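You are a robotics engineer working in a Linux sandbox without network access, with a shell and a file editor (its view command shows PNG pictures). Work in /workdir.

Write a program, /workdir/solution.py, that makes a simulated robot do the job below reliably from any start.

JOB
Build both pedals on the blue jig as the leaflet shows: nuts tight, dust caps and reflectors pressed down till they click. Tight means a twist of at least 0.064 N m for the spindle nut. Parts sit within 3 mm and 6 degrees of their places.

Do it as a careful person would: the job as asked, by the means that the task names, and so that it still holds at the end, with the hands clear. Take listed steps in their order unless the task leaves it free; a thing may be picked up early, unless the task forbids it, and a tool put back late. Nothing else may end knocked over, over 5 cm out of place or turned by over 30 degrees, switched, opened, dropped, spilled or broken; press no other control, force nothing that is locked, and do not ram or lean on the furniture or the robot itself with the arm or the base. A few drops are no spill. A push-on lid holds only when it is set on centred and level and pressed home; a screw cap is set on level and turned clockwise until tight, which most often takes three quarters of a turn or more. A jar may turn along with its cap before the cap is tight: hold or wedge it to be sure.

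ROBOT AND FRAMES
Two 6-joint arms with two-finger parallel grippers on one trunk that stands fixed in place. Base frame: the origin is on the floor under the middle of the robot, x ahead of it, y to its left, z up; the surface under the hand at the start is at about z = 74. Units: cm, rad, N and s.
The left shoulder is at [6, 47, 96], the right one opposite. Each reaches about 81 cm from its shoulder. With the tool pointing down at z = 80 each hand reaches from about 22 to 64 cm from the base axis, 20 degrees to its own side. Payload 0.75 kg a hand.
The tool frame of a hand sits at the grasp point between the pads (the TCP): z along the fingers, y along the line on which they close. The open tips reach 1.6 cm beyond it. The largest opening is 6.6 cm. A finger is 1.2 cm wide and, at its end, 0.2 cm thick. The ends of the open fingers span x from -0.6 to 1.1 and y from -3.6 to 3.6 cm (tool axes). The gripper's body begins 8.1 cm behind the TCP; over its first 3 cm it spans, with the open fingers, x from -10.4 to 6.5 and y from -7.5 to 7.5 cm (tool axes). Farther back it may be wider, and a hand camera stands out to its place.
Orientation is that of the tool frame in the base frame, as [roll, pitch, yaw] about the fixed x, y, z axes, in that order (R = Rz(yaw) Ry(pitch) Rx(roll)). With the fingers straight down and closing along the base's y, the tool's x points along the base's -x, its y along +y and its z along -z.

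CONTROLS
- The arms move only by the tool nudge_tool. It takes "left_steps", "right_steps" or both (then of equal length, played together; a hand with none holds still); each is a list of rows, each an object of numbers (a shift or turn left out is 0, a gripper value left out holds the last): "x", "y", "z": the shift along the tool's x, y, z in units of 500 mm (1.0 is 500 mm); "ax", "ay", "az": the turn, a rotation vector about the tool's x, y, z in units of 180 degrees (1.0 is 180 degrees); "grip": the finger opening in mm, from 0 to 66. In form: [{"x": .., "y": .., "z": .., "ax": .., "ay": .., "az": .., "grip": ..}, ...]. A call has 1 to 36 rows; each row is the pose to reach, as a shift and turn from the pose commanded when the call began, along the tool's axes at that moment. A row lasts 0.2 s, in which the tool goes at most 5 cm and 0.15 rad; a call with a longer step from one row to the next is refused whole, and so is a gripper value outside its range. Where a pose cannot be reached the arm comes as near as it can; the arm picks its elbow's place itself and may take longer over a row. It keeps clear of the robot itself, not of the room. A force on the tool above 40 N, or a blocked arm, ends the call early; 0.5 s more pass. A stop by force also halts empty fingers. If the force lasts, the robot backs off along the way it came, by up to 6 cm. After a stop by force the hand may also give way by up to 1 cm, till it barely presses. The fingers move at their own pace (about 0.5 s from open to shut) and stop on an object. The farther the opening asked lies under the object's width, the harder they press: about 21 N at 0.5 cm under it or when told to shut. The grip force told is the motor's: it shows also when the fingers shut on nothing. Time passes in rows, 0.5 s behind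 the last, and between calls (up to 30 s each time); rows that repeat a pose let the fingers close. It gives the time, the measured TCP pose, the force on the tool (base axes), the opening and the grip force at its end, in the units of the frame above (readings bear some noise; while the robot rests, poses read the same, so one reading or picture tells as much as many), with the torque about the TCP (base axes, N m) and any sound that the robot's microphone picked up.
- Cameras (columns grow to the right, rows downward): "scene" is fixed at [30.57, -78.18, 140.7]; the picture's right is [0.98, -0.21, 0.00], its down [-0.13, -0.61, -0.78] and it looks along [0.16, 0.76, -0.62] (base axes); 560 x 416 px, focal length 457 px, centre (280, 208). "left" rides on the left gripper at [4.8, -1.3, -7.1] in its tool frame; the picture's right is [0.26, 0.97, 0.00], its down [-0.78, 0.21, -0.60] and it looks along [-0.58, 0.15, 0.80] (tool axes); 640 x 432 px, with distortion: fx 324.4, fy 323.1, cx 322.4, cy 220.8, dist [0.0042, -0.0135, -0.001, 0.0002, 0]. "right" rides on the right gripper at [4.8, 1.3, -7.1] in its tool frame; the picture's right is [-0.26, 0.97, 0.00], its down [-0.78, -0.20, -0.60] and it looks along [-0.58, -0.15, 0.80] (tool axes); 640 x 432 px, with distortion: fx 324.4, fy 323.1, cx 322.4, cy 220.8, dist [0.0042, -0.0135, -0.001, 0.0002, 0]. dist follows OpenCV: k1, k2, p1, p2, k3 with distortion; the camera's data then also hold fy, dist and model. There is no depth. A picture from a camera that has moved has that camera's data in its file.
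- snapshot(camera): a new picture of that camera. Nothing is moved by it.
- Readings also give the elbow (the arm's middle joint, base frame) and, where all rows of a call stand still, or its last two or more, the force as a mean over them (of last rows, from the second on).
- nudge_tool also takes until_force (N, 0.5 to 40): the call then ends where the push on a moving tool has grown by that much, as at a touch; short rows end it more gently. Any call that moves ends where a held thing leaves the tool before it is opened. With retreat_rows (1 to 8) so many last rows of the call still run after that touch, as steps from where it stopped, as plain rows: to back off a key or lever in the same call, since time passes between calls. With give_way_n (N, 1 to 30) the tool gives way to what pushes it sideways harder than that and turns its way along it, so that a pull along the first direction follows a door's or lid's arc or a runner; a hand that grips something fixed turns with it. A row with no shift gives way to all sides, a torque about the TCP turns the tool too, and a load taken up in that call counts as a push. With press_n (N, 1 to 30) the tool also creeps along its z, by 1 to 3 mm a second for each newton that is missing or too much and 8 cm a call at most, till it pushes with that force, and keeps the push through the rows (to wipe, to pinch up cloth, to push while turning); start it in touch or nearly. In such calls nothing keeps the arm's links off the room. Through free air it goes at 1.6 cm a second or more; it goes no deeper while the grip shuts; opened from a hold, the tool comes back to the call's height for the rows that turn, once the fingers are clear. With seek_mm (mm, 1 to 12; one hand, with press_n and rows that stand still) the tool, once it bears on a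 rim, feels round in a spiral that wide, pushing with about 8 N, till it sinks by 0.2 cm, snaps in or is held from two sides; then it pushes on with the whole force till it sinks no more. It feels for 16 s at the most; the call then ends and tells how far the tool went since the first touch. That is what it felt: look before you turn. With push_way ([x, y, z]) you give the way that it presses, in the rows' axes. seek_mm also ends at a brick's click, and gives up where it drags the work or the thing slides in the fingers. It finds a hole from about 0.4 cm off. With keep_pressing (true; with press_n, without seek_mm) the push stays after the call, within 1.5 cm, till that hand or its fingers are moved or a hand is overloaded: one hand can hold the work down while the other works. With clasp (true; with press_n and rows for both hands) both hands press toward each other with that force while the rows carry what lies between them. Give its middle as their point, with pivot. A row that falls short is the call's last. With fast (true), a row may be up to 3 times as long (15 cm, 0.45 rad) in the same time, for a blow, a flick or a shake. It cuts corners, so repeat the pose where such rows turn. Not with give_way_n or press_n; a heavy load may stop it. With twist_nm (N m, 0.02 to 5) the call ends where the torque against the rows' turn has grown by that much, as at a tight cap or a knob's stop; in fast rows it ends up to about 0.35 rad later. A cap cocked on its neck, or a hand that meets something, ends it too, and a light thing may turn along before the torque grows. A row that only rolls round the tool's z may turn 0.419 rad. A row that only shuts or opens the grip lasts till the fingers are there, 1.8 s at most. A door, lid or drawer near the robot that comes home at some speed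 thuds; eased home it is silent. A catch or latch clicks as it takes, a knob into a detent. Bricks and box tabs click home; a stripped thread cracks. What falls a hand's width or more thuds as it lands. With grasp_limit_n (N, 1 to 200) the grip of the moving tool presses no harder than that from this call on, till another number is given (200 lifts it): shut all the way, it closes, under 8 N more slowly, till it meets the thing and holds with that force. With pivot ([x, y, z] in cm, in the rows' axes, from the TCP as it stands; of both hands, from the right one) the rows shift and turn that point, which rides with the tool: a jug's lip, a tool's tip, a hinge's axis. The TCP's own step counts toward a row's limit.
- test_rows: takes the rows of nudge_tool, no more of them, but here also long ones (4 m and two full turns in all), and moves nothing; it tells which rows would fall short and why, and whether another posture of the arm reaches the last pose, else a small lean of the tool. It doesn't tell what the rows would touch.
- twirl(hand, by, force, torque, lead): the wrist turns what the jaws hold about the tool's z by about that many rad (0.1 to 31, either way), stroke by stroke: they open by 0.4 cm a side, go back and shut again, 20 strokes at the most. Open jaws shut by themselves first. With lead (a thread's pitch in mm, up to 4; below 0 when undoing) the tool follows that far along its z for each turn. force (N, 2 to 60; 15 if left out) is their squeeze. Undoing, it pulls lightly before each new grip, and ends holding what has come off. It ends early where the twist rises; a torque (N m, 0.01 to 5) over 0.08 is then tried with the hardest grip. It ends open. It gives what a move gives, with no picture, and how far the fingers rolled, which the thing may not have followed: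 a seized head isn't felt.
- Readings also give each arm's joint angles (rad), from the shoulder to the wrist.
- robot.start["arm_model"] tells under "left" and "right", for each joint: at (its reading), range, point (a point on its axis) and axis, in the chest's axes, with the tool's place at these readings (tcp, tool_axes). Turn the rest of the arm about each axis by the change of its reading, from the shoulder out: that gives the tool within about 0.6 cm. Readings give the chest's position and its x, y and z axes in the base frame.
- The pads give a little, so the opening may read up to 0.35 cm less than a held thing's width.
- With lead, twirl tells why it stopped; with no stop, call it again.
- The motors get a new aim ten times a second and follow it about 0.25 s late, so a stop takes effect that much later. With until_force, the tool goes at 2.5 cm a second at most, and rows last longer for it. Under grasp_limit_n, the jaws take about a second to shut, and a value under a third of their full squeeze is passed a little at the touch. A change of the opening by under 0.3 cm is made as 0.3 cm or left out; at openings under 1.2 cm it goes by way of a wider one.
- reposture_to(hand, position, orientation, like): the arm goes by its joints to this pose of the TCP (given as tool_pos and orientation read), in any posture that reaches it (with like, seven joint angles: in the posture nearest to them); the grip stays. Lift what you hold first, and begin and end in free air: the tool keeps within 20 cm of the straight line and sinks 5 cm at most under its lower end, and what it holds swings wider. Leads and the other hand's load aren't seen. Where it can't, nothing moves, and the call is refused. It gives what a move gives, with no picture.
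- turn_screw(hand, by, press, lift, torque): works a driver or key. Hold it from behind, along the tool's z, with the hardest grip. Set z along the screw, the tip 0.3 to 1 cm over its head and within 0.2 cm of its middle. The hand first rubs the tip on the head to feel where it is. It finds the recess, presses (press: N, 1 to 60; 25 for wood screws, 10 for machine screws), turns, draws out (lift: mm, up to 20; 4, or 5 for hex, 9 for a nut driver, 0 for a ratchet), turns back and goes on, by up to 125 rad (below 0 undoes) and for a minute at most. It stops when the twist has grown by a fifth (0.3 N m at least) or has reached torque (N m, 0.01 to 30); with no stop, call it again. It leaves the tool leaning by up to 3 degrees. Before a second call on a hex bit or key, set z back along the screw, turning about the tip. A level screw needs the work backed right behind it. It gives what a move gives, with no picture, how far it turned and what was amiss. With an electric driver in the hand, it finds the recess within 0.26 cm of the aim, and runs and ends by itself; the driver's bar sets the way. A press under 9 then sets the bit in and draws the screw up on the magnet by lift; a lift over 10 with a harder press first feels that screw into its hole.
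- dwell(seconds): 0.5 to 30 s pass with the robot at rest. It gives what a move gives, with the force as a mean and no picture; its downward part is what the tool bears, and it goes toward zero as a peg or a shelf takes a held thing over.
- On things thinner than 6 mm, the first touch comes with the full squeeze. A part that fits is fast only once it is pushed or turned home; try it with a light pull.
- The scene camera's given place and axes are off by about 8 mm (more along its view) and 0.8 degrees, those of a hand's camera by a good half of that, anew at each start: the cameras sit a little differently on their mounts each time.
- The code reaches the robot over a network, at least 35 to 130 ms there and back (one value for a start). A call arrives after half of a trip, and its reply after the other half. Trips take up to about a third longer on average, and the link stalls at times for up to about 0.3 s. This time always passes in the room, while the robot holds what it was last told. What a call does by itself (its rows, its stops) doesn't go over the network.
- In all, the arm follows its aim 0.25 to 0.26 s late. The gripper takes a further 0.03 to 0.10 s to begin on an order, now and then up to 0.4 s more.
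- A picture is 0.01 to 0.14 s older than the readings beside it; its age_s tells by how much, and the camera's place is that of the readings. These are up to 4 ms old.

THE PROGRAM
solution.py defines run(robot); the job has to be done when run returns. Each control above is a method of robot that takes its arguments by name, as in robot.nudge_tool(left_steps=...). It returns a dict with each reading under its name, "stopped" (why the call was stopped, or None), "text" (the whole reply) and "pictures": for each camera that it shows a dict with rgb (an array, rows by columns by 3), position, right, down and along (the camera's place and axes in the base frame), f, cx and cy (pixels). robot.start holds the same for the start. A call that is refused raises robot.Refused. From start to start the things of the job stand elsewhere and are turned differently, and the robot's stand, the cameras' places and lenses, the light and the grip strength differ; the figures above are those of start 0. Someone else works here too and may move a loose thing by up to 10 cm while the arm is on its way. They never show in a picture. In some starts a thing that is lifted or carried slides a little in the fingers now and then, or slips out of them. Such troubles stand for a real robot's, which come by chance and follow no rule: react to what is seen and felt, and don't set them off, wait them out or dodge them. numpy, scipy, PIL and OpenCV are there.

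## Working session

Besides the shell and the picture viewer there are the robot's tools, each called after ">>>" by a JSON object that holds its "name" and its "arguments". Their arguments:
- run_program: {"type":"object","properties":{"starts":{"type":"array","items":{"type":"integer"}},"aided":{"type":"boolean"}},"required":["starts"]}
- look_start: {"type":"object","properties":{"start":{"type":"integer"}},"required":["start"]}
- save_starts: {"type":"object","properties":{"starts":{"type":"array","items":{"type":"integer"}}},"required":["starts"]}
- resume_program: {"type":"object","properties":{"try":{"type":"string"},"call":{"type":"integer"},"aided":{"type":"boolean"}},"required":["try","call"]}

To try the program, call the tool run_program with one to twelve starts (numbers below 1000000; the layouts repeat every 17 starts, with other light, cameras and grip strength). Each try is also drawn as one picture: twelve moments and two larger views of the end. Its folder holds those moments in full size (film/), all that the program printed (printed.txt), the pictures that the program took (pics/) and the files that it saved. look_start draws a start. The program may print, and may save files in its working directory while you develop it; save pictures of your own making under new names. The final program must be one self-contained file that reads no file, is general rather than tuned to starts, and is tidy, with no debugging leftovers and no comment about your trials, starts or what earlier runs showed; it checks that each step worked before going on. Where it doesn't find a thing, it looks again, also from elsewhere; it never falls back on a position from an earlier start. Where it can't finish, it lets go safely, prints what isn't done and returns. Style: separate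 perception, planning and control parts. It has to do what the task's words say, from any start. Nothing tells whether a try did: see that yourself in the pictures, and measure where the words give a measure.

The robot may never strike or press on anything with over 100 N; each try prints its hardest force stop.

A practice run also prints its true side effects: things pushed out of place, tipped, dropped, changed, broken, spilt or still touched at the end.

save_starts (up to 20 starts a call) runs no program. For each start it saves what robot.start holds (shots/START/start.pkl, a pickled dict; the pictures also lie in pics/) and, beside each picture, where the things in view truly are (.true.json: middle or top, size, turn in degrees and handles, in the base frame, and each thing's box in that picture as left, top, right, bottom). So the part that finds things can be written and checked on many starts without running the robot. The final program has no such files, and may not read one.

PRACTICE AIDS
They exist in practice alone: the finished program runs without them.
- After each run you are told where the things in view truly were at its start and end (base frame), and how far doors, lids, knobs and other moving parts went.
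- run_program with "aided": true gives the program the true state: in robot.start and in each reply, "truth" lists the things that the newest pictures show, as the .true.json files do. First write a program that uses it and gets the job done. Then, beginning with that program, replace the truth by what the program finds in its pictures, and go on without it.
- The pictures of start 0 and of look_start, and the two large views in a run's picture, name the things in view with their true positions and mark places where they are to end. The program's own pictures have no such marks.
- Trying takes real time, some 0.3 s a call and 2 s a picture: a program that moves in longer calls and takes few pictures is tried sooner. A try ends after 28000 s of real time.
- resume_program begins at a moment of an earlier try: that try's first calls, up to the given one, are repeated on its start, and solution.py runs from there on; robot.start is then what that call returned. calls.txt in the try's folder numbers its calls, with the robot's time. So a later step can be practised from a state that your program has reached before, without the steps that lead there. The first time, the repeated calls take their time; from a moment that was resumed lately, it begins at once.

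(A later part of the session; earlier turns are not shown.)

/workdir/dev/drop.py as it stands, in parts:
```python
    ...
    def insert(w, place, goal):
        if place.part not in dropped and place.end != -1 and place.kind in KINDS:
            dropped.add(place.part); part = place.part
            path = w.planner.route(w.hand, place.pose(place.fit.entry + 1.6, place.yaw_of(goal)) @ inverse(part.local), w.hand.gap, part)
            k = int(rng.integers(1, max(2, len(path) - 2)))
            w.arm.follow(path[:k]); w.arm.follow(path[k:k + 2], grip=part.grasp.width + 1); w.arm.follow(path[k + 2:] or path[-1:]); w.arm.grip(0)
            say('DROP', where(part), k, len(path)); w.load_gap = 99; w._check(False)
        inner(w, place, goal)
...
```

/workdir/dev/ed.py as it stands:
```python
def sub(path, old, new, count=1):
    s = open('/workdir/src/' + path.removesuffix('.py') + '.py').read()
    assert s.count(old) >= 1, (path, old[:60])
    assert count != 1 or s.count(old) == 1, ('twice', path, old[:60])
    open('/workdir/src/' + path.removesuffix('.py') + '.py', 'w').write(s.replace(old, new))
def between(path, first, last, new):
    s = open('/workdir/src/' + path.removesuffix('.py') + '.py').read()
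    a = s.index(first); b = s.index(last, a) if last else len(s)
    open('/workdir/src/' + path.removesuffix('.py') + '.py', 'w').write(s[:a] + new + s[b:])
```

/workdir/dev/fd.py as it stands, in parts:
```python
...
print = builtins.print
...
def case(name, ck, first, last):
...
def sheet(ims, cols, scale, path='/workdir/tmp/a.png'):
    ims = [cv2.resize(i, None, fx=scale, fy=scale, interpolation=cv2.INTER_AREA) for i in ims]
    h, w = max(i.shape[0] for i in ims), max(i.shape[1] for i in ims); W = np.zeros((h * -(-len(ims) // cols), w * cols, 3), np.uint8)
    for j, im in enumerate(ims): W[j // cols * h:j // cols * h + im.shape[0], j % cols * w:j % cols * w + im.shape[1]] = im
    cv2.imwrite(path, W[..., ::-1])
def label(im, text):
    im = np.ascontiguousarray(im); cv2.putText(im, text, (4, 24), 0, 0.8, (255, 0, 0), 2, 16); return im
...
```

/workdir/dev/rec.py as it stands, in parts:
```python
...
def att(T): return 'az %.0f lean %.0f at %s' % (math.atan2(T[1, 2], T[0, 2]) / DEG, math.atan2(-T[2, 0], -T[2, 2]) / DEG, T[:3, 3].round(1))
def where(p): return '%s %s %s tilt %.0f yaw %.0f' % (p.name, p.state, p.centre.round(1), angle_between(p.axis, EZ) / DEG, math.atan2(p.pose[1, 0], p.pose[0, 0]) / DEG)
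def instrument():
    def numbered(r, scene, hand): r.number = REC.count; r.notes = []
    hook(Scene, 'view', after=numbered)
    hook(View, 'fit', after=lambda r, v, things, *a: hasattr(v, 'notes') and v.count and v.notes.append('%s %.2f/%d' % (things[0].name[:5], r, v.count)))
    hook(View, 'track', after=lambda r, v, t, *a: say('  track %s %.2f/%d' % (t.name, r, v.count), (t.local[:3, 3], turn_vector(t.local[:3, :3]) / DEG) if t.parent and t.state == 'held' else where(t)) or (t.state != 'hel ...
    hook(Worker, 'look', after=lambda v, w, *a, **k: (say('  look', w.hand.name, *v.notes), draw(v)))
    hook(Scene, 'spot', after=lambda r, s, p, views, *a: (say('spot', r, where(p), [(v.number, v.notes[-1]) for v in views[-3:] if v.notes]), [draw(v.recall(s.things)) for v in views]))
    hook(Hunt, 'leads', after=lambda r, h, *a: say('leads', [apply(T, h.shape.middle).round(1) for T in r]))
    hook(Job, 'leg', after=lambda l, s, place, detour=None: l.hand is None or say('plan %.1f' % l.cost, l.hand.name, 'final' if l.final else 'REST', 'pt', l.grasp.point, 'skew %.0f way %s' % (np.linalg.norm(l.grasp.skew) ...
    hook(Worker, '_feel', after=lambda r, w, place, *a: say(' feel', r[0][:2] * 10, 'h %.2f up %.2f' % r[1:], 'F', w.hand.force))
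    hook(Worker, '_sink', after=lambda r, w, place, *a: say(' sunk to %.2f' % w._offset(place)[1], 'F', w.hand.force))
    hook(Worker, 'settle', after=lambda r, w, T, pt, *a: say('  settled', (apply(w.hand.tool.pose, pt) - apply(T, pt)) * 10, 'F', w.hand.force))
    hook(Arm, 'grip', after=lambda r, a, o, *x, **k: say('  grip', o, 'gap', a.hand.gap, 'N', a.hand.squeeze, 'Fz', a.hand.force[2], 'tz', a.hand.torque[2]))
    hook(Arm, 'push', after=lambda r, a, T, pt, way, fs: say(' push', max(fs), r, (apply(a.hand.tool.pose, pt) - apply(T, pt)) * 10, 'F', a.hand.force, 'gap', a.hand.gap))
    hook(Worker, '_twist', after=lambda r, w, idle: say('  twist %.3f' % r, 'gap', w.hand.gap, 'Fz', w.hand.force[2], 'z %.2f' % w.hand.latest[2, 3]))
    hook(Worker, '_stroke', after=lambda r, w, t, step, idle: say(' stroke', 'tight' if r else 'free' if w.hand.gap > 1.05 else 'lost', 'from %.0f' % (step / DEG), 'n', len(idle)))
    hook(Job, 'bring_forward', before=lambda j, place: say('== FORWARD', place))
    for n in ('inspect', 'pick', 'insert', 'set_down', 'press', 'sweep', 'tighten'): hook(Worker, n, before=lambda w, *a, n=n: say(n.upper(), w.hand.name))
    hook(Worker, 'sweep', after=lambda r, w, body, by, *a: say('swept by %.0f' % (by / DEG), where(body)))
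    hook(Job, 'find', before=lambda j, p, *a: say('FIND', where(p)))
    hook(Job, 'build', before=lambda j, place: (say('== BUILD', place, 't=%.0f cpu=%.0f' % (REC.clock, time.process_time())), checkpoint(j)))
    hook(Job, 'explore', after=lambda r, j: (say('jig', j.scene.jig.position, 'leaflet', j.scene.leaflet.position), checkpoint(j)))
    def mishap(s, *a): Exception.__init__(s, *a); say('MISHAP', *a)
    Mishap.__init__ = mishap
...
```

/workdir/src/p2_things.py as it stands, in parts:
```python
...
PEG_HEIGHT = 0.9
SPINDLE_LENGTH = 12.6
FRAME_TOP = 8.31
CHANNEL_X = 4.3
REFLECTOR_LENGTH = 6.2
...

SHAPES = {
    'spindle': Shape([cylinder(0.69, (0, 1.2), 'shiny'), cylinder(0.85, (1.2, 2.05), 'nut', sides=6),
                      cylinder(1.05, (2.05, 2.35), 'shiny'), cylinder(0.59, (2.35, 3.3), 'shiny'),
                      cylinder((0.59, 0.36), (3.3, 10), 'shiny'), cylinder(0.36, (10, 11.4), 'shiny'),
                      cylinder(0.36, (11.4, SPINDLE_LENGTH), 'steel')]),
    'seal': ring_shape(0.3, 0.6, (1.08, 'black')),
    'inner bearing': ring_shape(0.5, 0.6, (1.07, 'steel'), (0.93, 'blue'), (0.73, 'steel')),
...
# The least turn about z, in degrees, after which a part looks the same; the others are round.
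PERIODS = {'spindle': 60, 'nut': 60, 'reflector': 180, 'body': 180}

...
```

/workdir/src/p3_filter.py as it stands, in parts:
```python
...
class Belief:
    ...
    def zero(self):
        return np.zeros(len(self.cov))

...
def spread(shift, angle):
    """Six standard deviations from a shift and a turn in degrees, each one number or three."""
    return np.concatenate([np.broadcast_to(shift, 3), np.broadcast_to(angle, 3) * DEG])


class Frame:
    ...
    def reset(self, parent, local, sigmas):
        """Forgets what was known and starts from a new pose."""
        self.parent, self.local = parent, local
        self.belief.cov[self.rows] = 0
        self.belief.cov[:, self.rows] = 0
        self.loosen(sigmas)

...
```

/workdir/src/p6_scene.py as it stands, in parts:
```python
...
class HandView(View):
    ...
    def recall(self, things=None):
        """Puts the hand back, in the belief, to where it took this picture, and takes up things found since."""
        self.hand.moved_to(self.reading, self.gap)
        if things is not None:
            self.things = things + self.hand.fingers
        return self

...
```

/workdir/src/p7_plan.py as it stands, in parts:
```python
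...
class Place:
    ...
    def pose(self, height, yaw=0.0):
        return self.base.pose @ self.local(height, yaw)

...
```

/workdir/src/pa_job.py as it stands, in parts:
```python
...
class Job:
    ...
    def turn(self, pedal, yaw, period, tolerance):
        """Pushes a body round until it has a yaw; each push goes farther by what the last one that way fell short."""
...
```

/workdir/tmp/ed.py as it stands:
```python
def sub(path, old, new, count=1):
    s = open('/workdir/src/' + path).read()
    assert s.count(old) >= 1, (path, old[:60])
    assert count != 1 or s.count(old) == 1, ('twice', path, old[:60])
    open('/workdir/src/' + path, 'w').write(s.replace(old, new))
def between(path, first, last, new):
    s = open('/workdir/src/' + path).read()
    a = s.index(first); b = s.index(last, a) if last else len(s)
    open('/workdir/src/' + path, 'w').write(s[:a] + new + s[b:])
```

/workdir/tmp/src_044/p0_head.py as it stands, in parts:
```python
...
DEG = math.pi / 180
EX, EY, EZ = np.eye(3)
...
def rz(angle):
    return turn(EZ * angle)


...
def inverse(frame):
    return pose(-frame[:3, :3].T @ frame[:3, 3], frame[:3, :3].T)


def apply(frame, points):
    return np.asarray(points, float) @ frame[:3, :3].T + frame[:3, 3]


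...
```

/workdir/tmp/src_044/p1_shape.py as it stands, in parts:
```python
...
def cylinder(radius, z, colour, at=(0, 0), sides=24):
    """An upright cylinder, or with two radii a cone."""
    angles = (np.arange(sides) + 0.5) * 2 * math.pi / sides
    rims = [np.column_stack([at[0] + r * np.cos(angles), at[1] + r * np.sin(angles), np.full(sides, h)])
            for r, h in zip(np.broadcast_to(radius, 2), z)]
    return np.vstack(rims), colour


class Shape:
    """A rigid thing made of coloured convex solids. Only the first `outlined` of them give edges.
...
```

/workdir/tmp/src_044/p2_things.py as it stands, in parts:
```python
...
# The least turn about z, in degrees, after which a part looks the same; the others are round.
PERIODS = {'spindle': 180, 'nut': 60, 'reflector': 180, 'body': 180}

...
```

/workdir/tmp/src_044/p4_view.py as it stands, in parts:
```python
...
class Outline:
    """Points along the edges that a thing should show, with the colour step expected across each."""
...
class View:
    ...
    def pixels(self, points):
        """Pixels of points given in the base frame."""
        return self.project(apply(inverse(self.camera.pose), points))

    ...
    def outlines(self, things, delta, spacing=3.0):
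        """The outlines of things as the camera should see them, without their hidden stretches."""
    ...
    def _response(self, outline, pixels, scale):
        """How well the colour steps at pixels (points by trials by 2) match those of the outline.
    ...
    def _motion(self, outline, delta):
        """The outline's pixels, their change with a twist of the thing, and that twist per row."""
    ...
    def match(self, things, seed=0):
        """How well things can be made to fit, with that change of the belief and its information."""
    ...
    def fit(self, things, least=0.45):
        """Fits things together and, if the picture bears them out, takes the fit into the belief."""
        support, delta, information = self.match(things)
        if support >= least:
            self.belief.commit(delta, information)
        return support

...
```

```bash
cd /workdir; for s in 115 116 118 119; do echo == $s; grep -E "MISHAP|STOP|DROP|FIND|leads|spot.*spindle|spot False|plan|END|Traceback" runs/045_start$s/log.txt | grep -v "neither hand" | sed 's/pt \[//; s/skew//; s/way//' | cut -c1-170 | head -48; done
```

```text
== 115
#27 plan 0.9 left final 0.  0.  4.2]  0  0 az -11 lean 35 at [65.4 21.9 80.2] -> az -10 lean 35 at [53.7  7.7 80.5]
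#30 plan 0.9 left final 0.  0.  4.2]  0  0 az -1 lean 35 at [65.4 21.8 80.2] -> az -0 lean 35 at [53.7  7.7 80.5]
#42 plan 0.4 left final 0.  0.  4.2]  0  0 az -2 lean 36 at [65.6 21.7 83.2] -> az -2 lean 34 at [53.8  7.7 80.5]
#46 DROP spindle held [54.   7.5 85.2] tilt 0 yaw 0 2 14
#46 MISHAP the spindle has left the fingers
#50 FIND spindle lost [54.   7.5 85.2] tilt 0 yaw 0
#58 leads [array([57.4, 23.2, 76.5]), array([71.3, -5.4, 76.4]), array([66.6,  9.2, 75.9])]
#66 spot True spindle free [57.5 23.4 75.8] tilt 99 yaw 36 [(61, 'spind 0.78/137'), (63, 'spind 0.58/109'), (66, 'spind 0.63/112')]
#66 plan 15.6 left final 0.  0.  7.5]  0  0 az -42 lean -39 at [55.9 24.9 76.3] -> az -80 lean 60 at [53.4  8.7 84. ]
#68 spot True spindle free [57.6 23.4 75.8] tilt 99 yaw 35 [(68, 'spind 0.70/118')]
#68 plan 15.7 left final 0.  0.  7.5]  0  0 az -43 lean -39 at [56.  25.  76.4] -> az -80 lean 60 at [53.4  8.7 84. ]
#84 plan 5.8 left final 0.  0.  7.5]  0  0 az -45 lean -41 at [56.3 24.6 79.8] -> az -74 lean 45 at [53.3  8.9 83.9]
#410 MISHAP the spindle does not go in
#410 plan 6.7 left final 0.  0.  7.5]  0  0 az -50 lean 47 at [52.8  8.9 87. ] -> az -73 lean 52 at [53.3  8.9 83.8]
#649 MISHAP the spindle does not go in
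#649 plan 6.1 left final 0.  0.  7.5]  0  0 az -73 lean 45 at [53.4  8.4 87. ] -> az -73 lean 47 at [53.5  8.4 84. ]
#1116 MISHAP the spindle does not go in
#1116 END t=1566 cpu=154
#1126 spot True spindle free [41.7 52.8 80.3] tilt 1 yaw -121 [(1126, 'spind 0.87/160')]
== 116
#27 plan 1.6 left final 0.  0.  4.2]  0  0 az -20 lean 42 at [63.7 10.5 80.1] -> az -70 lean 42 at [53.9  3.  80.4]
#30 plan 1.6 left final 0.  0.  4.2]  0  0 az -20 lean 42 at [63.7 10.5 80.2] -> az -70 lean 42 at [53.9  3.  80.4]
#47 plan 0.6 left final 0.  0.  4.2]  0  0 az -20 lean 42 at [63.8 10.3 83.3] -> az -72 lean 39 at [53.9  3.  80.4]
#51 DROP spindle held [54.1  2.6 85.3] tilt 0 yaw -60 11 16
#51 MISHAP the spindle has left the fingers
#55 FIND spindle lost [54.1  2.6 85.3] tilt 0 yaw -60
#64 leads [array([50.5,  9.7, 76.1]), array([64. , -2.9, 75.1]), array([40.1, 20.3, 80.1])]
#74 spot True spindle free [50.6 10.2 76.4] tilt 73 yaw -6 [(67, 'spind 0.86/117'), (71, 'spind 0.71/162'), (74, 'spind 0.77/149')]
#74 plan 9.1 left final 0.  0.  4.2]  0  0 az -120 lean -13 at [50.3  8.8 76.9] -> az -0 lean 60 at [53.   2.9 80.7]
#76 spot True spindle free [50.6 10.2 76.4] tilt 73 yaw -6 [(76, 'spind 0.84/218')]
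#76 plan 9.1 left final 0.  0.  4.2]  0  0 az -120 lean -13 at [50.3  8.8 76.9] -> az -0 lean 60 at [53.   2.9 80.7]
#91 plan 6.7 left final 0.  0.  4.2]  0  0 az -118 lean -15 at [50.5  8.5 79.9] -> az -0 lean 61 at [52.9  3.  80.7]
#429 MISHAP the spindle does not go in
#429 plan 7.9 left final 0.  0.  4.2]  0  0 az -2 lean 65 at [52.9  3.  84. ] -> az -1 lean 65 at [53.   3.  80.5]
#777 MISHAP the spindle does not go in
#777 plan 8.9 left final 0.  0.  4.2]  0  0 az 3 lean 66 at [53.   3.1 83.9] -> az -1 lean 68 at [53.   3.  80.4]
#1190 MISHAP the spindle does not go in
#1190 END t=1562 cpu=147
#1202 spot True spindle free [43.7 -0.9 80.3] tilt 1 yaw -64 [(1202, 'spind 0.82/216')]
== 118
#27 plan 0.5 left final 0.  0.  4.2]  0  0 az 33 lean 35 at [51.3 18.9 80.2] -> az -70 lean 35 at [54.   7.6 80.5]
#30 plan 0.5 left final 0.  0.  4.2]  0  0 az 33 lean 35 at [51.3 18.9 80.2] -> az -70 lean 35 at [54.   7.6 80.5]
#43 plan 0.4 left final 0.  0.  4.2]  0  0 az 34 lean 34 at [51.4 18.7 83.1] -> az -10 lean 35 at [53.9  7.6 80.4]
#47 DROP spindle held [54.1  7.4 85. ] tilt 0 yaw -60 7 11
#47 MISHAP the spindle has left the fingers
#51 FIND spindle lost [54.1  7.4 85. ] tilt 0 yaw -60
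#59 leads [array([57.3,  5. , 75. ]), array([40. , 42.5, 77. ])]
#69 spot True spindle free [57.5  4.  76.3] tilt 113 yaw -127 [(62, 'spind 0.66/141'), (66, 'spind 0.71/158'), (69, 'spind 0.67/155')]
#69 MISHAP no grasp takes the spindle to its place
#69 FIND spindle lost [57.5  4.  76.3] tilt 113 yaw -127
#77 leads [array([57.4,  4.6, 75.5]), array([ 58.6, -10.3,  75.6])]
#85 spot True spindle free [57.5  3.8 76.6] tilt 112 yaw 74 [(79, 'spind 0.77/139'), (82, 'spind 0.69/170'), (85, 'spind 0.67/152')]
#85 plan 38.9 left REST 0.  0.  4.2]  0  0 az -88 lean -22 at [56.3  6.2 78.3] -> az -60 lean -41 at [50.2 55.  75.6]
#87 spot True spindle free [57.5  3.8 76.5] tilt 112 yaw 75 [(87, 'spind 0.70/171')]
#87 plan 39.6 left REST 0.  0.  4.2]  0  0 az -88 lean -22 at [56.3  6.2 78.3] -> az -60 lean -41 at [50.2 55.  75.6]
#100 plan 26.1 left REST 0.  0.  4.2]  0  0 az -90 lean -21 at [56.1  5.5 80.9] -> az -113 lean -30 at [38.9 10.9 75.8]
#111 spot True spindle free [37.   8.9 74.7] tilt 94 yaw -49 [(111, 'spind 0.69/175')]
#111 plan 2.5 left final 0.  0.  4.2]  0  0 az 38 lean -39 at [38.3  9.9 74.8] -> az -0 lean 55 at [54.   7.6 80.3]
#113 spot True spindle free [36.9  8.7 75. ] tilt 93 yaw 126 [(113, 'spind 0.67/246')]
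#113 plan 2.6 left final 0.  0.  4.2]  0  0 az 35 lean -38 at [38.2  9.8 75. ] -> az -80 lean 55 at [53.9  7.4 80.3]
#129 plan 2.5 left final 0.  0.  4.2]  0  0 az 38 lean -39 at [38.7  9.3 78. ] -> az -78 lean 56 at [53.8  7.9 80.3]
#203 MISHAP the spindle does not go in
#203 plan 9.8 left final 0.  0.  4.2]  0  0 az -78 lean 56 at [53.9  8.3 82.9] -> az -12 lean 69 at [53.5  7.6 79.9]
#265 plan 0.9 right final 0.  0.  4.2]  0  0 az 15 lean 35 at [ 61.8 -15.1  80.2] -> az 10 lean 35 at [53.7 -6.1 80.5]
#268 plan 0.9 right final 0.  0.  4.2]  0  0 az 15 lean 35 at [ 61.8 -15.1  80.2] -> az 70 lean 35 at [53.8 -6.1 80.5]
#285 plan 0.4 right final 0.  0.  4.2]  0  0 az 15 lean 35 at [ 61.7 -15.   82.8] -> az 10 lean 37 at [53.6 -6.1 80.5]
#289 DROP spindle held [53.8 -5.7 85.3] tilt 0 yaw -0 5 8
#289 MISHAP the spindle has left the fingers
#293 FIND spindle lost [53.8 -5.7 85.3] tilt 0 yaw -0
#303 leads [array([54.5,  1. , 78.9]), array([ 59.4, -11.1,  74.8])]
#312 spot True spindle free [54.7  0.6 78.2] tilt 91 yaw 6 [(306, 'spind 0.82/148'), (309, 'spind 0.80/169'), (312, 'spind 0.88/133')]
#312 plan 27.2 left final 0.  0.  4.2]  0  0 az -50 lean 31 at [54.4 -1.2 79.3] -> az -40 lean -60 at [52.9 -5.3 80.2]
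#315 spot True spindle free [56.9 -3.3 75.2] tilt 87 yaw 12 [(315, 'spind 0.70/61')]
#315 MISHAP no grasp takes the spindle to its place
#315 FIND spindle lost [56.9 -3.3 75.2] tilt 87 yaw 12
#324 leads [array([54.9,  1.4, 78. ]), array([ 59.5, -31.3,  80. ])]
#334 spot True spindle free [54.7  0.7 77.7] tilt 90 yaw 7 [(328, 'spind 0.87/160'), (331, 'spind 0.77/163'), (334, 'spind 0.74/121')]
#334 plan 36.8 right REST 0.  0.  4.6]  25  0 az 78 lean -29 at [54.7 -1.8 78.6] -> az -91 lean -35 at [ 46.6 -45.9  75.7]
#337 spot True spindle free [54.7  0.7 77.8] tilt 90 yaw 7 [(337, 'spind 0.75/202')]
#337 plan 36.7 right REST 0.  0.  4.6]  25  0 az 78 lean -29 at [54.7 -1.8 78.7] -> az -91 lean -35 at [ 46.6 -45.9  75.7]
#350 plan 30.1 right REST 0.  0.  4.6]  25  0 az 75 lean -28 at [54.7 -1.9 81.2] -> az -81 lean -28 at [ 46.8 -45.6  75.9]
#361 spot True spindle free [ 48.1 -47.9  74.8] tilt 94 yaw 121 [(361, 'spind 0.69/176')]
#361 plan 2.5 right final 0.  0.  4.2]  0  0 az 120 lean -39 at [ 47.2 -46.4  74.8] -> az -0 lean 55 at [54.  -6.  80.3]
#363 spot True spindle free [ 47.9 -47.8  74.6] tilt 91 yaw 37 [(363, 'spind 0.60/255')]
#363 plan 2.3 right final 0.  0.  4.2]  0  0 az 120 lean -42 at [ 47.1 -46.5  74.6] -> az -10 lean 49 at [53.9 -6.  80.4]
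#379 plan 1.8 right final 0.  0.  4.2]  0  0 az 119 lean -43 at [ 47.1 -46.5  77.7] -> az -10 lean 52 at [53.3 -5.9 80.3]
#725 MISHAP the spindle does not go in
#725 plan 3.3 right final 0.  0.  4.2]  0  0 az 8 lean 53 at [53.5 -6.  83.5] -> az -18 lean 57 at [53.5 -5.8 79.8]
== 119
#27 plan 0.6 left final 0.  0.  4.2]  0  0 az 34 lean 35 at [50.4 18.2 80.2] -> az -80 lean 35 at [53.6  8.2 80.5]
#30 plan 0.6 left final 0.  0.  4.2]  0  0 az 35 lean 35 at [50.4 18.2 80.2] -> az -80 lean 35 at [53.6  8.2 80.5]
#42 plan 0.4 left final 0.  0.  4.2]  0  0 az 34 lean 35 at [50.6 18.  83.3] -> az -80 lean 33 at [53.6  8.  80.6]
#46 DROP spindle held [53.8  8.  85.2] tilt 0 yaw -120 2 26
#46 MISHAP the spindle has left the fingers
#50 FIND spindle lost [53.8  8.  85.2] tilt 0 yaw -120
#58 leads [array([43. , 17.4, 76.7]), array([43.1, -8.2, 74.5]), array([52. , 14.4, 75.9])]
#65 spot True spindle free [44.  17.3 76.9] tilt 103 yaw 74 [(61, 'spind 0.77/163'), (63, 'spind 0.70/150'), (65, 'spind 0.77/137')]
#65 plan 6.9 left final 0.  0.  4.2]  0  0 az 15 lean -48 at [45.7 17.5 77.2] -> az -100 lean 55 at [53.4  8.  80.3]
#67 spot True spindle free [44.1 17.3 77.1] tilt 101 yaw 76 [(67, 'spind 0.78/240')]
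#67 plan 4.4 left final 0.  0.  4.2]  0  0 az 15 lean -46 at [45.7 17.5 77.3] -> az -100 lean 55 at [53.4  8.  80.3]
#80 plan 2.4 left final 0.  0.  4.2]  0  0 az 15 lean -47 at [45.8 17.3 79.7] -> az -100 lean 53 at [53.4  7.9 80.3]
#353 MISHAP the spindle does not go in
#353 plan 3.6 left final 0.  0.  4.2]  0  0 az -91 lean 54 at [53.4  7.2 83.4] -> az -96 lean 60 at [53.4  7.2 80.5]
#441 MISHAP the spindle does not go in
#441 MISHAP no grasp takes the spindle to its place
#441 MISHAP no grasp takes the spindle to its place
#441 MISHAP no grasp takes the spindle to its place
#452 spot False spindle lost [47.9 45.7 80.2] tilt 17 yaw -128 [(452, 'spind 0.31/215')]
#452 MISHAP the spindle did not stay where it was put
#452 FIND spindle lost [47.9 45.7 80.2] tilt 17 yaw -128
#458 leads [array([48.4, 39.3, 75.4]), array([58.4, 39.8, 80.2])]
#464 spot True spindle free [48.3 39.5 75.7] tilt 79 yaw -169 [(460, 'spind 0.64/161'), (462, 'spind 0.52/125'), (464, 'spind 0.60/136')]
#464 plan 1.0 right final 0.  0.  4.2]  0  0 az 11 lean 35 at [ 63.3 -16.   80.2] -> az 70 lean 35 at [53.4 -5.6 80.5]
#467 plan 1.0 right final 0.  0.  4.2]  0  0 az 12 lean 35 at [ 63.4 -16.   80.2] -> az 70 lean 35 at [53.4 -5.6 80.5]
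#480 plan 0.4 right final 0.  0.  4.2]  0  0 az 9 lean 36 at [ 63.8 -16.4  82.3] -> az 71 lean 35 at [53.4 -5.6 80.4]
#484 DROP spindle held [53.7 -5.8 84.8] tilt 1 yaw 60 11 17
#484 MISHAP the spindle has left the fingers
#488 FIND spindle lost [53.7 -5.8 84.8] tilt 1 yaw 60
#497 leads [array([69. , -4.4, 75. ]), array([42.3, -8.4, 75. ])]
#507 spot True spindle free [69.2 -3.6 74.8] tilt 93 yaw -69 [(500, 'spind 0.71/160'), (503, 'spind 0.65/150'), (507, 'spind 0.61/141')]
#507 MISHAP no grasp takes the spindle to its place
#507 FIND spindle lost [69.2 -3.6 74.8] tilt 93 yaw -69
#517 leads [array([69.1, -2.4, 74.5])]
#527 spot True spindle free [69.3 -3.5 74.5] tilt 94 yaw 14 [(521, 'spind 0.71/169'), (524, 'spind 0.57/158'), (527, 'spind 0.60/131')]
#527 MISHAP no grasp takes the spindle to its place
#527 FIND spindle lost [69.3 -3.5 74.5] tilt 94 yaw 14
#537 leads [array([69.1, -2.9, 74.4])]
#546 spot True spindle free [69.3 -3.4 74.5] tilt 93 yaw 15 [(540, 'spind 0.56/156'), (542, 'spind 0.60/147'), (546, 'spind 0.49/139')]
#546 MISHAP no grasp takes the spindle to its place
#546 FIND spindle lost [69.3 -3.4 74.5] tilt 93 yaw 15
#555 leads [array([69.2, -3.2, 74.7]), array([56.1, 26.3, 75.8])]
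#565 spot True spindle free [69.3 -3.4 74.7] tilt 92 yaw 17 [(558, 'spind 0.54/152'), (561, 'spind 0.60/132'), (565, 'spind 0.67/168')]
#565 MISHAP no grasp takes the spindle to its place
#565 FIND spindle lost [69.3 -3.4 74.7] tilt 92 yaw 17
#575 leads [array([69.2, -3. , 74.4])]
#586 spot True spindle free [69.4 -3.4 74.4] tilt 90 yaw 20 [(578, 'spind 0.58/148'), (582, 'spind 0.57/134'), (586, 'spind 0.67/163')]
#586 MISHAP no grasp takes the spindle to its place
```

```bash
cd /workdir; cat src/p3_filter.py | sed -n 1,120p; cd dev; python - <<'EOF'
from ed import *
sub('p2_things', """SHAPES = {
    'spindle': Shape([cylinder(0.69, (0, 1.2), 'shiny'), cylinder(0.85, (1.2, 2.05), 'nut', sides=6),
                      cylinder(1.05, (2.05, 2.35), 'shiny'), cylinder(0.59, (2.35, 3.3), 'shiny'),
                      cylinder((0.59, 0.36), (3.3, 10), 'shiny'), cylinder(0.36, (10, 11.4), 'shiny'),
                      cylinder(0.36, (11.4, SPINDLE_LENGTH), 'steel')]),
""", """def spindle_shape():
    \"\"\"The spindle, foot down. Its shoulder is round, with a flat toward each end of x.\"\"\"
    arcs = [(0.88 * math.cos(angle), end * 0.88 * math.sin(angle), z)
            for angle in np.linspace(31.5, 148.5, 9) * DEG for end in (1, -1) for z in SHOULDER]
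    return Shape([cylinder(0.69, (0, SHOULDER[0]), 'shiny'), (np.array(arcs), 'nut'), cylinder(1.05, (SHOULDER[1], 2.35), 'shiny'),
                  cylinder(0.59, (2.35, 3.3), 'shiny'), cylinder((0.59, 0.36), (3.3, 10), 'shiny'),
                  cylinder(0.36, (10, 11.4), 'shiny'), cylinder(0.36, (11.4, SPINDLE_LENGTH), 'steel')])


SHAPES = {
    'spindle': spindle_shape(),
""")
sub('p2_things', "SPINDLE_LENGTH = 12.6\n", "SPINDLE_LENGTH = 12.6\nSHOULDER = (1.2, 2.05)\n")
sub('p2_things', "PERIODS = {'spindle': 60,", "PERIODS = {'spindle': 180,")
sub('rec', "x", "x") if 0 else None
EOF
sed -i "s/return '%s %s %s tilt %.0f yaw %.0f' % (p.name, p.state, p.centre.round(1),/return '%s %s %s tilt %.0f yaw %.0f' % (p.name, getattr(p, 'state', 'FIXED'), apply(p.pose, p.shape.middle).round(1),/; s/if t.parent and t.state == 'held' else where(t)) or (t.state != 'held' and draw(v)))/if t.parent and t.state == 'held' else where(t)) or (getattr(t, 'state', 0) != 'held' and draw(v)))/" rec.py; grep -n "getattr(" rec.py | cut -c1-120; ls ../runs/045_start114/ck
```

```text
# ======================================================================================
# Perception: the filter of poses
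# ======================================================================================

class Belief:
    """The joint covariance of all uncertain poses and errors; each member owns some of its rows."""

    def __init__(self):
        self.cov = np.zeros((0, 0))
        self.members = []

    def add(self, member, sigmas):
        first = len(self.cov)
        self.cov = np.pad(self.cov, (0, len(sigmas)))
        rows = slice(first, len(self.cov))
        self.cov[rows, rows] = np.diag(np.square(sigmas))
        self.members.append(member)
        return rows

    def zero(self):
        return np.zeros(len(self.cov))

    @contextlib.contextmanager
    def trying(self):
        """Whatever is taken in meanwhile is forgotten afterwards."""
        cov, states = self.cov.copy(), [dict(vars(member)) for member in self.members]
        yield
        self.cov = cov
        for member, state in zip(self.members, states):
            vars(member).update(state)

    def commit(self, delta, information):
        for member in self.members:
            member.correct(delta[member.rows])
        cov = np.linalg.solve(np.eye(len(delta)) + self.cov @ information, self.cov)
        self.cov = (cov + cov.T) / 2

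    def observe(self, rows, errors, sigmas):
        """Takes in measurements: rows times the change of the belief should be errors."""
        rows = np.atleast_2d(rows) / np.reshape(sigmas, (-1, 1))
        gain = np.linalg.solve(rows @ self.cov @ rows.T + np.eye(len(rows)), np.atleast_1d(errors) / sigmas)
        self.commit(self.cov @ rows.T @ gain, rows.T @ rows)


def spread(shift, angle):
    """Six standard deviations from a shift and a turn in degrees, each one number or three."""
    return np.concatenate([np.broadcast_to(shift, 3), np.broadcast_to(angle, 3) * DEG])


class Frame:
    """An uncertain pose in a parent frame, or in the base frame."""

    def __init__(self, belief, parent, local, sigmas):
        self.belief, self.parent, self.local = belief, parent, local
        self.rows = belief.add(self, sigmas)

    def corrected(self, delta):
        return pose(self.local[:3, 3] + delta[:3], turn(delta[3:]) @ self.local[:3, :3])

    def correct(self, delta):
        self.local = self.corrected(delta)

    def placed(self, delta):
        """The pose in the base frame under a change of the belief, and its twist per row."""
        above, jacobian = self.parent.placed(delta) if self.parent else (np.eye(4), np.zeros((6, len(delta))))
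        result = above @ self.corrected(delta[self.rows])
        jacobian[:, self.rows] += twist_about(result[:3, 3], above[:3, :3])
        return result, jacobian

    @property
    def pose(self):
        return self.parent.pose @ self.local if self.parent else self.local

    @property
    def position(self):
        return self.pose[:3, 3]

    @property
    def axis(self):
        return self.pose[:3, 2]

    def seen_from(self, other):
        """The pose in another frame, and its shift and turn there per row of the belief."""
        (own, jacobian), (above, carried) = self.placed(self.belief.zero()), other.placed(self.belief.zero())
        return inverse(above) @ own, np.linalg.solve(twist_about(own[:3, 3], above[:3, :3]), jacobian - carried)

    def loosen(self, sigmas, about=None):
        """Adds doubt along the parent's axes, or along and about the axes of a pose in the base frame."""
        change = np.eye(6)
        if about is not None:
            about = inverse(self.parent.pose) @ about if self.parent else about
            change = twist_about(about[:3, 3] - self.local[:3, 3], about[:3, :3])
        self.belief.cov[self.rows, self.rows] += change @ np.diag(np.square(sigmas)) @ change.T

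    def reset(self, parent, local, sigmas):
        """Forgets what was known and starts from a new pose."""
        self.parent, self.local = parent, local
        self.belief.cov[self.rows] = 0
        self.belief.cov[:, self.rows] = 0
        self.loosen(sigmas)

    def attach(self, parent):
        """Keeps the pose and what is known of it, but moves with another parent from now on."""
        zero, cov = self.belief.zero(), self.belief.cov
        own, jacobian = self.placed(zero)
        above, carried = parent.placed(zero) if parent else (np.eye(4), 0)
        change = np.eye(len(zero))
        change[self.rows] = np.linalg.solve(twist_about(own[:3, 3], above[:3, :3]), jacobian - carried)
        self.belief.cov = change @ cov @ change.T
        self.parent, self.local = parent, inverse(above) @ own


class Thing(Frame):
    """A frame with a shape that the cameras can see."""

    def __init__(self, belief, name, shape, parent, local, sigmas):
        super().__init__(belief, parent, local, sigmas)
        self.name, self.shape = name, shape


17:            out = getattr(s.r, name)(**kw); s.count += 1; s.clock = out.get('clock', s.clock); s.last = out
44:    inner = cls.__dict__[name]; static = isinstance(inner, staticmethod); inner = getattr(cls, name)
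52:def where(p): return '%s %s %s tilt %.0f yaw %.0f' % (p.name, getattr(p, 'state', 'FIXED'), apply(p.pose, p.shape.mid
57:    hook(View, 'track', after=lambda r, v, t, *a: say('  track %s %.2f/%d' % (t.name, r, v.count), (t.local[:3, 3], t
27.pkl
353.pkl
52.pkl
697.pkl
992.pkl
```

```bash
cd /workdir; cat > tmp/y1.py <<'EOF'
import sys; sys.path.insert(0, '/workdir/dev')
from fd import *
def held_views(name, limit=4, after=0):
    run = '/workdir/runs/' + name; out = []; last = -99
    for line in open(run + '/log.txt'):
        m = re.match(r'#(\d+)   track spindle ([\d.]+)/\d+ \(array\(\[(.*?)\]\), array\(\[(.*?)\]\)\)', line)
        if m:
            n = int(m[1]); 
            if n - last > 12 and 'pickflag' in globals(): pass
            out.append((n, pose(np.array(eval(m[3])), turn(np.array(eval(m[4])) * DEG))))
    return out
def prep(name, n, local):
    cks = sorted(int(os.path.basename(f)[:-4]) for f in glob.glob(f'/workdir/runs/{name}/ck/*.pkl')); ck = max(c for c in cks if c <= n)
    job, (view,) = case(name, ck, n, n); sc = job.scene
    part = sc.kits[view.hand.side][0]; part.shape = SHAPES['spindle']; part.reset(view.hand.tool, local, spread(0.03, 1)); part.state = 'held'
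    view.recall(sc.things); s = view.fit([part]); return job, view, part, s
def profile(view, part):
    before, scores = part.local, []
    for yaw in np.arange(0, 180, 5) * DEG:
        part.local = before @ pose(axes=rz(yaw)); zero = view.belief.zero()
        o = view.outlines([part], zero, 1.5)[0]; k = (o.points[:, 2] < 1.9) & (o.points[:, 2] > 1.19) & (np.hypot(*o.points[:, :2].T) > 0.72)
        o = Outline(part, *(a[k] for a in (o.points, o.normals, o.steps, o.creases)))
        px = view._motion(o, zero)[0]
        along, score = view._response(o, px[:, None] + np.array([-0.5, 0, 0.5])[:, None] * o.normals[:, None], 0.8)
        scores.append(score.max(1).sum() / (len(px) + 5))
    part.local = before
    return np.array(scores)
if __name__ == '__main__':
  ims = []
  for name, ns in [('045_start113', (42, 106, 108, 110)), ('045_start114', (48, 94, 96, 98)), ('045_start115', (42, 84, 86, 88)), ('045_start116', (47, 91, 93, 95)), ('045_start118', (100, 129, 131, 350, 379, 381)), ('045_start119', (42, 80, 82, 480))]:
    hv = dict(held_views(name))
    for n in ns:
        if n not in hv: print('no', name, n); continue
        job, view, part, s = prep(name, n, hv[n]); p = profile(view, part); k = p.argmax()
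        print(name, n, '%.2f' % s, 'best %3d' % (5 * k), ''.join(str(min(9, int(10 * v / p.max() * .99))) for v in p), '%.2f' % p.max())
        part.local = part.local @ pose(axes=rz(5 * k * DEG)); c = view.pixels(apply(part.pose, 1.5 * EZ)).astype(int)
        im = view.rgb.copy(); z = 3; x, y = max(c[0] - 55, 0), max(c[1] - 45, 0); im = cv2.resize(((im[y:y + 90, x:x + 110] / 255.) ** .7 * 255).astype(np.uint8), None, fx=z, fy=z, interpolation=cv2.INTER_CUBIC)
        for o in view.outlines([part], view.belief.zero(), 2.5):
            for q in view._motion(o, view.belief.zero())[0]: cv2.circle(im, tuple((((q - [x, y] + .5) * z - .5) * 16).astype(int).tolist()), 12, (255, 255, 0), -1, cv2.LINE_AA, 4)
        ims.append(label(im, f'{name[-3:]} {n}'))
  sheet(ims, 5, 1)
EOF
OMP_NUM_THREADS=1 python tmp/y1.py
```

```text
045_start113 42 0.87 best   0 999987766655556566555655556667878899 0.86
045_start113 106 0.81 best 175 998777666554445555555555456567788899 0.85
045_start113 108 0.76 best 170 997665444333334445555444444455678899 0.73
045_start113 110 0.83 best 175 998766555554545445445444445556778999 0.81
045_start114 48 0.84 best 175 999877666555555666566656556666678899 0.83
045_start114 94 0.74 best 125 677888889989999999999999999898878657 0.65
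045_start114 96 0.74 best 120 667788989989999988888999999999879657 0.59
045_start114 98 0.73 best 120 556667777778887877877878988888878656 0.61
045_start115 42 0.89 best   5 999999888887788888888888888888889999 0.81
045_start115 84 0.73 best  55 667889999999988777666666665355777656 0.47
no 045_start115 86
no 045_start115 88
045_start116 47 0.91 best 170 999998888888888888887788777888889999 0.81
045_start116 91 0.84 best 175 999888888888888888888888888998776999 0.62
045_start116 93 0.84 best   0 999998888888888888888888899998888999 0.76
045_start116 95 0.83 best 170 998888888777777887888888888889778999 0.70
045_start118 100 0.83 best 145 999999999999999999999999999999999999 0.75
045_start118 129 0.74 best  20 999999999988878878999888875756689999 0.58
045_start118 131 0.84 best  20 999999999888878878889988776754678899 0.55
045_start118 350 0.68 best 110 665554444455555666667797777656966666 0.66
045_start118 379 0.68 best  65 666666677788999676666766766666666666 0.79
045_start118 381 0.79 best  65 667787777788898676777777777777666666 0.70
045_start119 42 0.79 best 170 989887776677777666666667777878888999 0.77
045_start119 80 0.80 best 115 998888888999999999999999777789999999 0.68
045_start119 82 0.67 best  25 889999999999888777776668667899888888 0.50
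045_start119 480 0.81 best   5 999999888888888887788888888888899999 0.82
```

View /workdir/tmp/a.png

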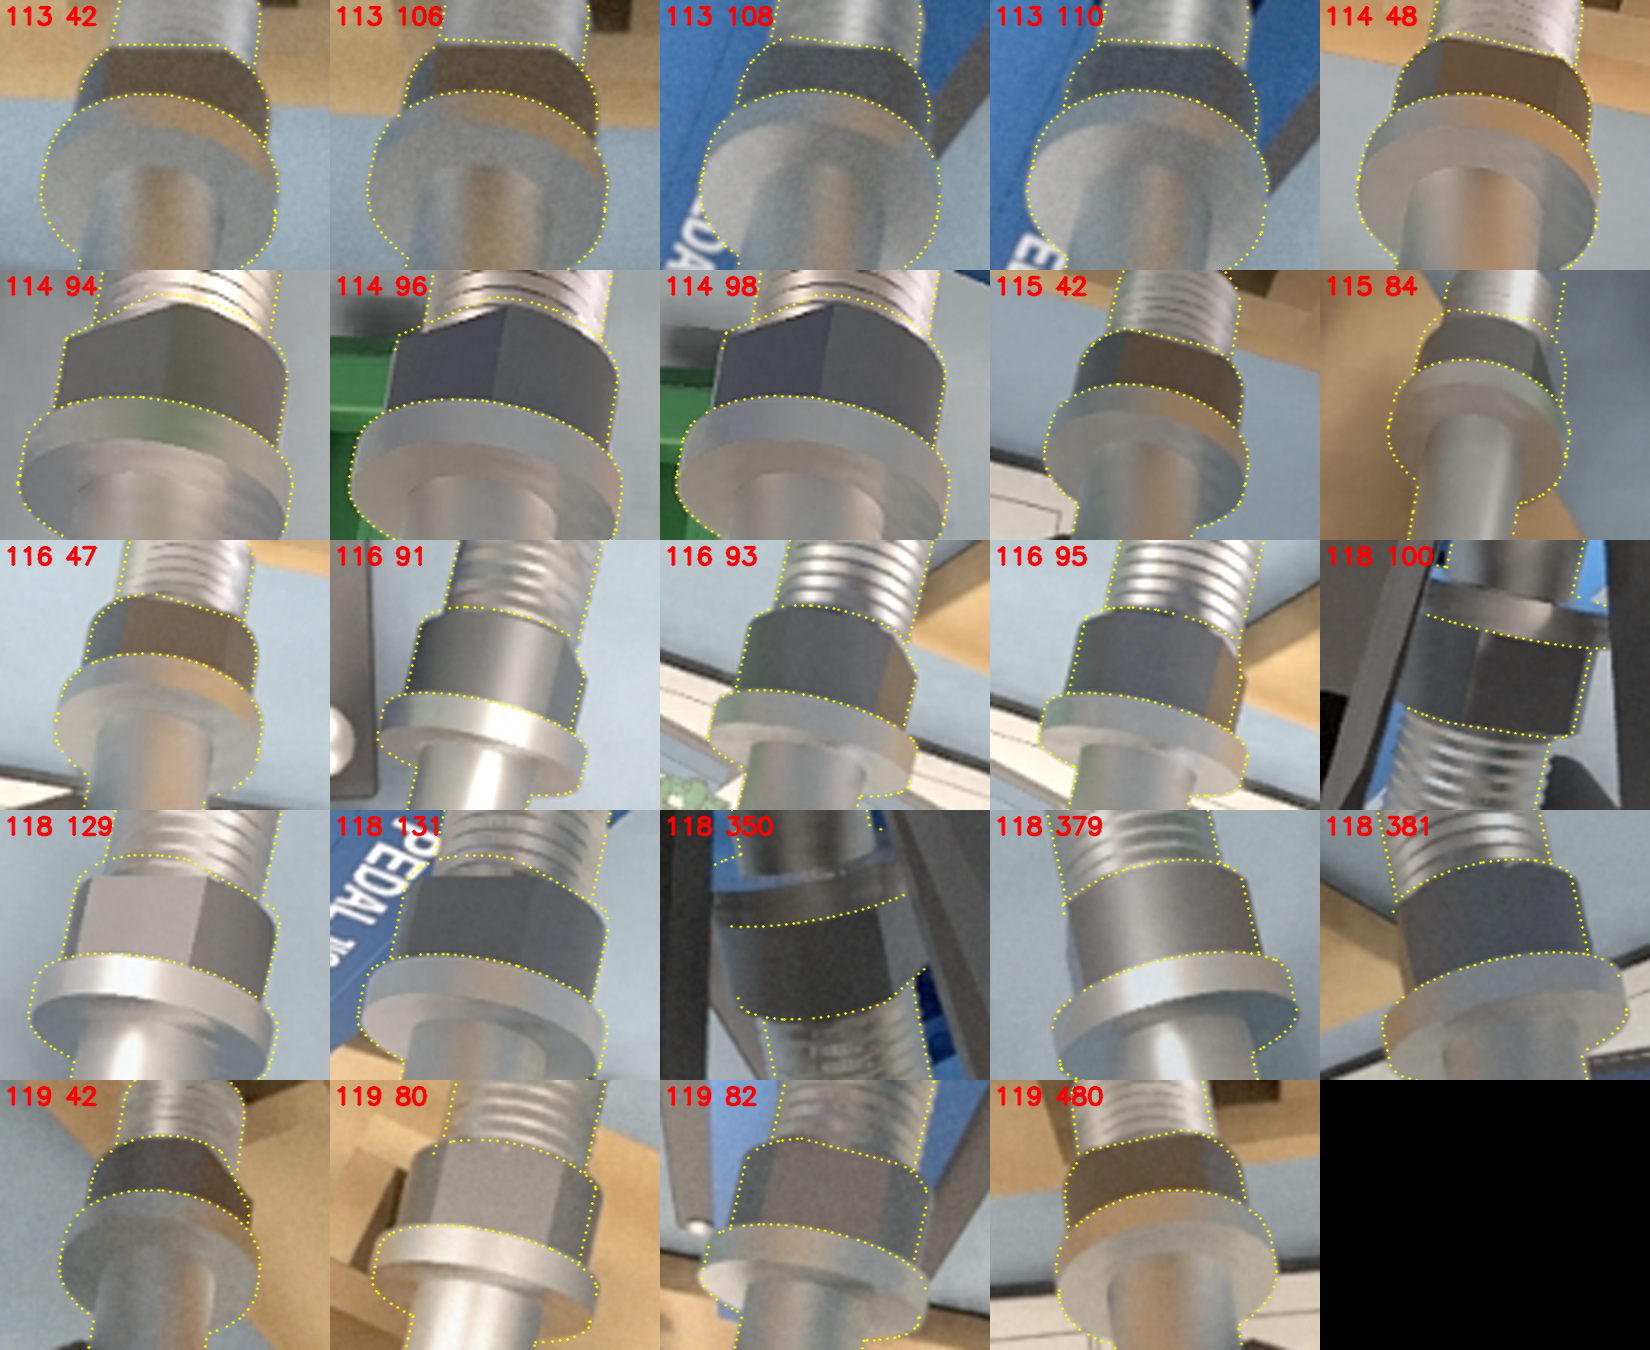

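```bash
cd /workdir; cat > tmp/y2.py <<'EOF'
import sys; sys.path.insert(0, '/workdir/dev'); sys.path.insert(0, '/workdir/tmp')
from y1 import *
YAWS = np.arange(0, 180, 3) * DEG
def shade(view, part, deg=3, span=68, zs=(1.4, 1.75)):
    eye = (inverse(part.pose) @ view.camera.pose)[:3, 3]; across = np.linspace(-1, 1, 60) * math.sin(span * DEG)
    angles = math.atan2(eye[1], eye[0]) + np.arcsin(across)
    points = np.array([[(0.88 * math.cos(a), 0.88 * math.sin(a), z) for a in angles] for z in np.linspace(*zs, 12)])
    light = cv2.remap(view.features, view.pixels(apply(part.pose, points)).astype(np.float32), None, cv2.INTER_LINEAR).mean(0)
    errors = []
    for yaw in YAWS:
        flats = [np.clip(0.5 + (np.cos(angles - yaw) * end - math.cos(31.5 * DEG)) / 0.05, 0, 1) for end in (1, -1)]
        terms = np.column_stack([*flats, np.vander(across, deg + 1) * (1 - sum(flats))[:, None]])
        errors.append(np.sum((light - terms @ np.linalg.lstsq(terms, light, rcond=1e-4)[0]) ** 2))
    return np.log(np.array(errors) + 1e-4)
if __name__ == '__main__':
  import pickle
  ims = []
  for name, ns in [('045_start113', (42, 106, 108, 110)), ('045_start114', (48, 94, 96, 98)), ('045_start115', (42, 84, 87, 89)), ('045_start116', (47, 91, 93, 95)), ('045_start118', (100, 129, 131, 133, 350, 379, 381, 383)), ('045_start119', (42, 80, 82, 84, 480))]:
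    hv = dict(held_views(name))
    for n in ns:
        if n not in hv: print('no', name, n); continue
        job, view, part, s = prep(name, n, hv[n]); p = shade(view, part); k = p.argmin()
        print(name, n, '%.2f' % s, 'best %3d' % (3 * k), ''.join(str(min(9, int(4 * (v - p.min())))) for v in p), [3 * shade(view, part, d).argmin() for d in (1, 2, 4, 5)])
        part.local = part.local @ pose(axes=rz(3 * k * DEG)); c = view.pixels(apply(part.pose, 1.5 * EZ)).astype(int)
        im = view.rgb.copy(); z = 3; x, y = max(c[0] - 55, 0), max(c[1] - 45, 0); im = cv2.resize(((im[y:y + 90, x:x + 110] / 255.) ** .7 * 255).astype(np.uint8), None, fx=z, fy=z, interpolation=cv2.INTER_CUBIC)
        eye = (inverse(part.pose) @ view.camera.pose)[:3, 3]
        for sx, sy in itertools.product((1, -1), (1, -1)):
            if (0.75 * sx * eye[0] + 0.46 * sy * eye[1]) > 0:
                for h in (1.2, 1.4, 1.75):
                    q = view.pixels(apply(part.pose, np.array([0.75 * sx, 0.46 * sy, h]))); cv2.circle(im, tuple((((q - [x, y] + .5) * z - .5) * 16).astype(int).tolist()), 24, (255, 255, 0) if sy > 0 else (0, 255, 255), -1, cv2.LINE_AA, 4)
        ims.append(label(im, f'{name[-3:]} {n}'))
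  sheet(ims, 6, 0.85)
EOF
OMP_NUM_THREADS=1 python tmp/y2.py
```

```text
045_start113 42 0.87 best   0 004799999999999999986202455555566666666666666555555544433332 [np.int64(66), np.int64(0), np.int64(0), np.int64(0)]
045_start113 106 0.81 best   0 036899999999999999752023444444555555555555554444444443333320 [np.int64(63), np.int64(0), np.int64(0), np.int64(177)]
045_start113 108 0.76 best 171 223334456666666555544334332221234455566666655332233332210001 [np.int64(81), np.int64(171), np.int64(177), np.int64(0)]
045_start113 110 0.83 best 174 333334456666666666655444444443444556666677776555555555432001 [np.int64(81), np.int64(174), np.int64(174), np.int64(174)]
045_start114 48 0.84 best   0 049999999999999999998336777778889999999999999999999999999875 [np.int64(0), np.int64(0), np.int64(0), np.int64(0)]
045_start114 94 0.74 best 114 777777788889999999999999999999999999610334456677788888888888 [np.int64(114), np.int64(114), np.int64(117), np.int64(114)]
045_start114 96 0.74 best 111 445556677778877655678888998888877654201111223344444444443334 [np.int64(114), np.int64(114), np.int64(111), np.int64(111)]
045_start114 98 0.73 best 111 455566677777767643577888999988887654300001123344455544444444 [np.int64(114), np.int64(114), np.int64(114), np.int64(111)]
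045_start115 42 0.89 best   3 206999999999999999999756888878889999999999999999999998888886 [np.int64(66), np.int64(3), np.int64(3), np.int64(3)]
045_start115 84 0.73 best 150 566666554433222100123445556677877777666554433221110002345555 [np.int64(138), np.int64(36), np.int64(153), np.int64(150)]
045_start115 87 0.73 best 141 999999876566666655555555544455555444444443333210035666777889 [np.int64(144), np.int64(141), np.int64(141), np.int64(144)]
045_start115 89 0.73 best 147 344444555555555444455554444555554444444443333321000112211123 [np.int64(171), np.int64(147), np.int64(150), np.int64(147)]
045_start116 47 0.91 best   3 104899999999999999998402455555556666666777888888877776666654 [np.int64(66), np.int64(66), np.int64(3), np.int64(69)]
045_start116 91 0.84 best   0 000112234567776666666778899999987766555544444444444332211000 [np.int64(15), np.int64(15), np.int64(3), np.int64(171)]
045_start116 93 0.84 best   3 101467889999999999987422455555555555555555555555544322211122 [np.int64(3), np.int64(3), np.int64(3), np.int64(3)]
045_start116 95 0.83 best   3 004799999999999999998633455555555566555555555555544444333332 [np.int64(3), np.int64(3), np.int64(3), np.int64(3)]
045_start118 100 0.83 best  45 333333333444320012444444444444444444555444444444332222222333 [np.int64(42), np.int64(45), np.int64(42), np.int64(45)]
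045_start118 129 0.74 best  72 665589999999999999988763014677888888888877776544555555555566 [np.int64(72), np.int64(72), np.int64(72), np.int64(72)]
045_start118 131 0.84 best 141 666666665555555444333332101346788888777776654200012244455566 [np.int64(138), np.int64(141), np.int64(72), np.int64(72)]
045_start118 133 0.80 best 138 666677666665555443322233101345688888777776653100112344555666 [np.int64(138), np.int64(138), np.int64(72), np.int64(72)]
045_start118 350 0.68 best 117 999999999999999873179999999999999999983057777777888899999999 [np.int64(51), np.int64(117), np.int64(117), np.int64(117)]
045_start118 379 0.68 best 114 555555544333333322110012344444433221000001334566776655444445 [np.int64(30), np.int64(66), np.int64(96), np.int64(72)]
045_start118 381 0.79 best  63 678999999999999887531000001111111111111112111000122222223334 [np.int64(60), np.int64(63), np.int64(72), np.int64(75)]
045_start118 383 0.78 best  60 899999999999999987520123222222222222333333322212233344556667 [np.int64(60), np.int64(60), np.int64(60), np.int64(60)]
045_start119 42 0.79 best   0 013577889999999988764201233334444444433322233334444332211000 [np.int64(66), np.int64(66), np.int64(0), np.int64(156)]
045_start119 80 0.80 best  33 999887765300111345677888888887776532333333333333312467789999 [np.int64(33), np.int64(39), np.int64(42), np.int64(33)]
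045_start119 82 0.67 best  33 777776654310012456677888888777665432222222222222210235566777 [np.int64(36), np.int64(39), np.int64(39), np.int64(33)]
045_start119 84 0.58 best  33 888887765410012356677888888887776543333433333333320245667788 [np.int64(36), np.int64(39), np.int64(42), np.int64(33)]
045_start119 480 0.81 best 177 267888888899999999999999998888777777642699999999999999999960 [np.int64(114), np.int64(177), np.int64(177), np.int64(177)]
```

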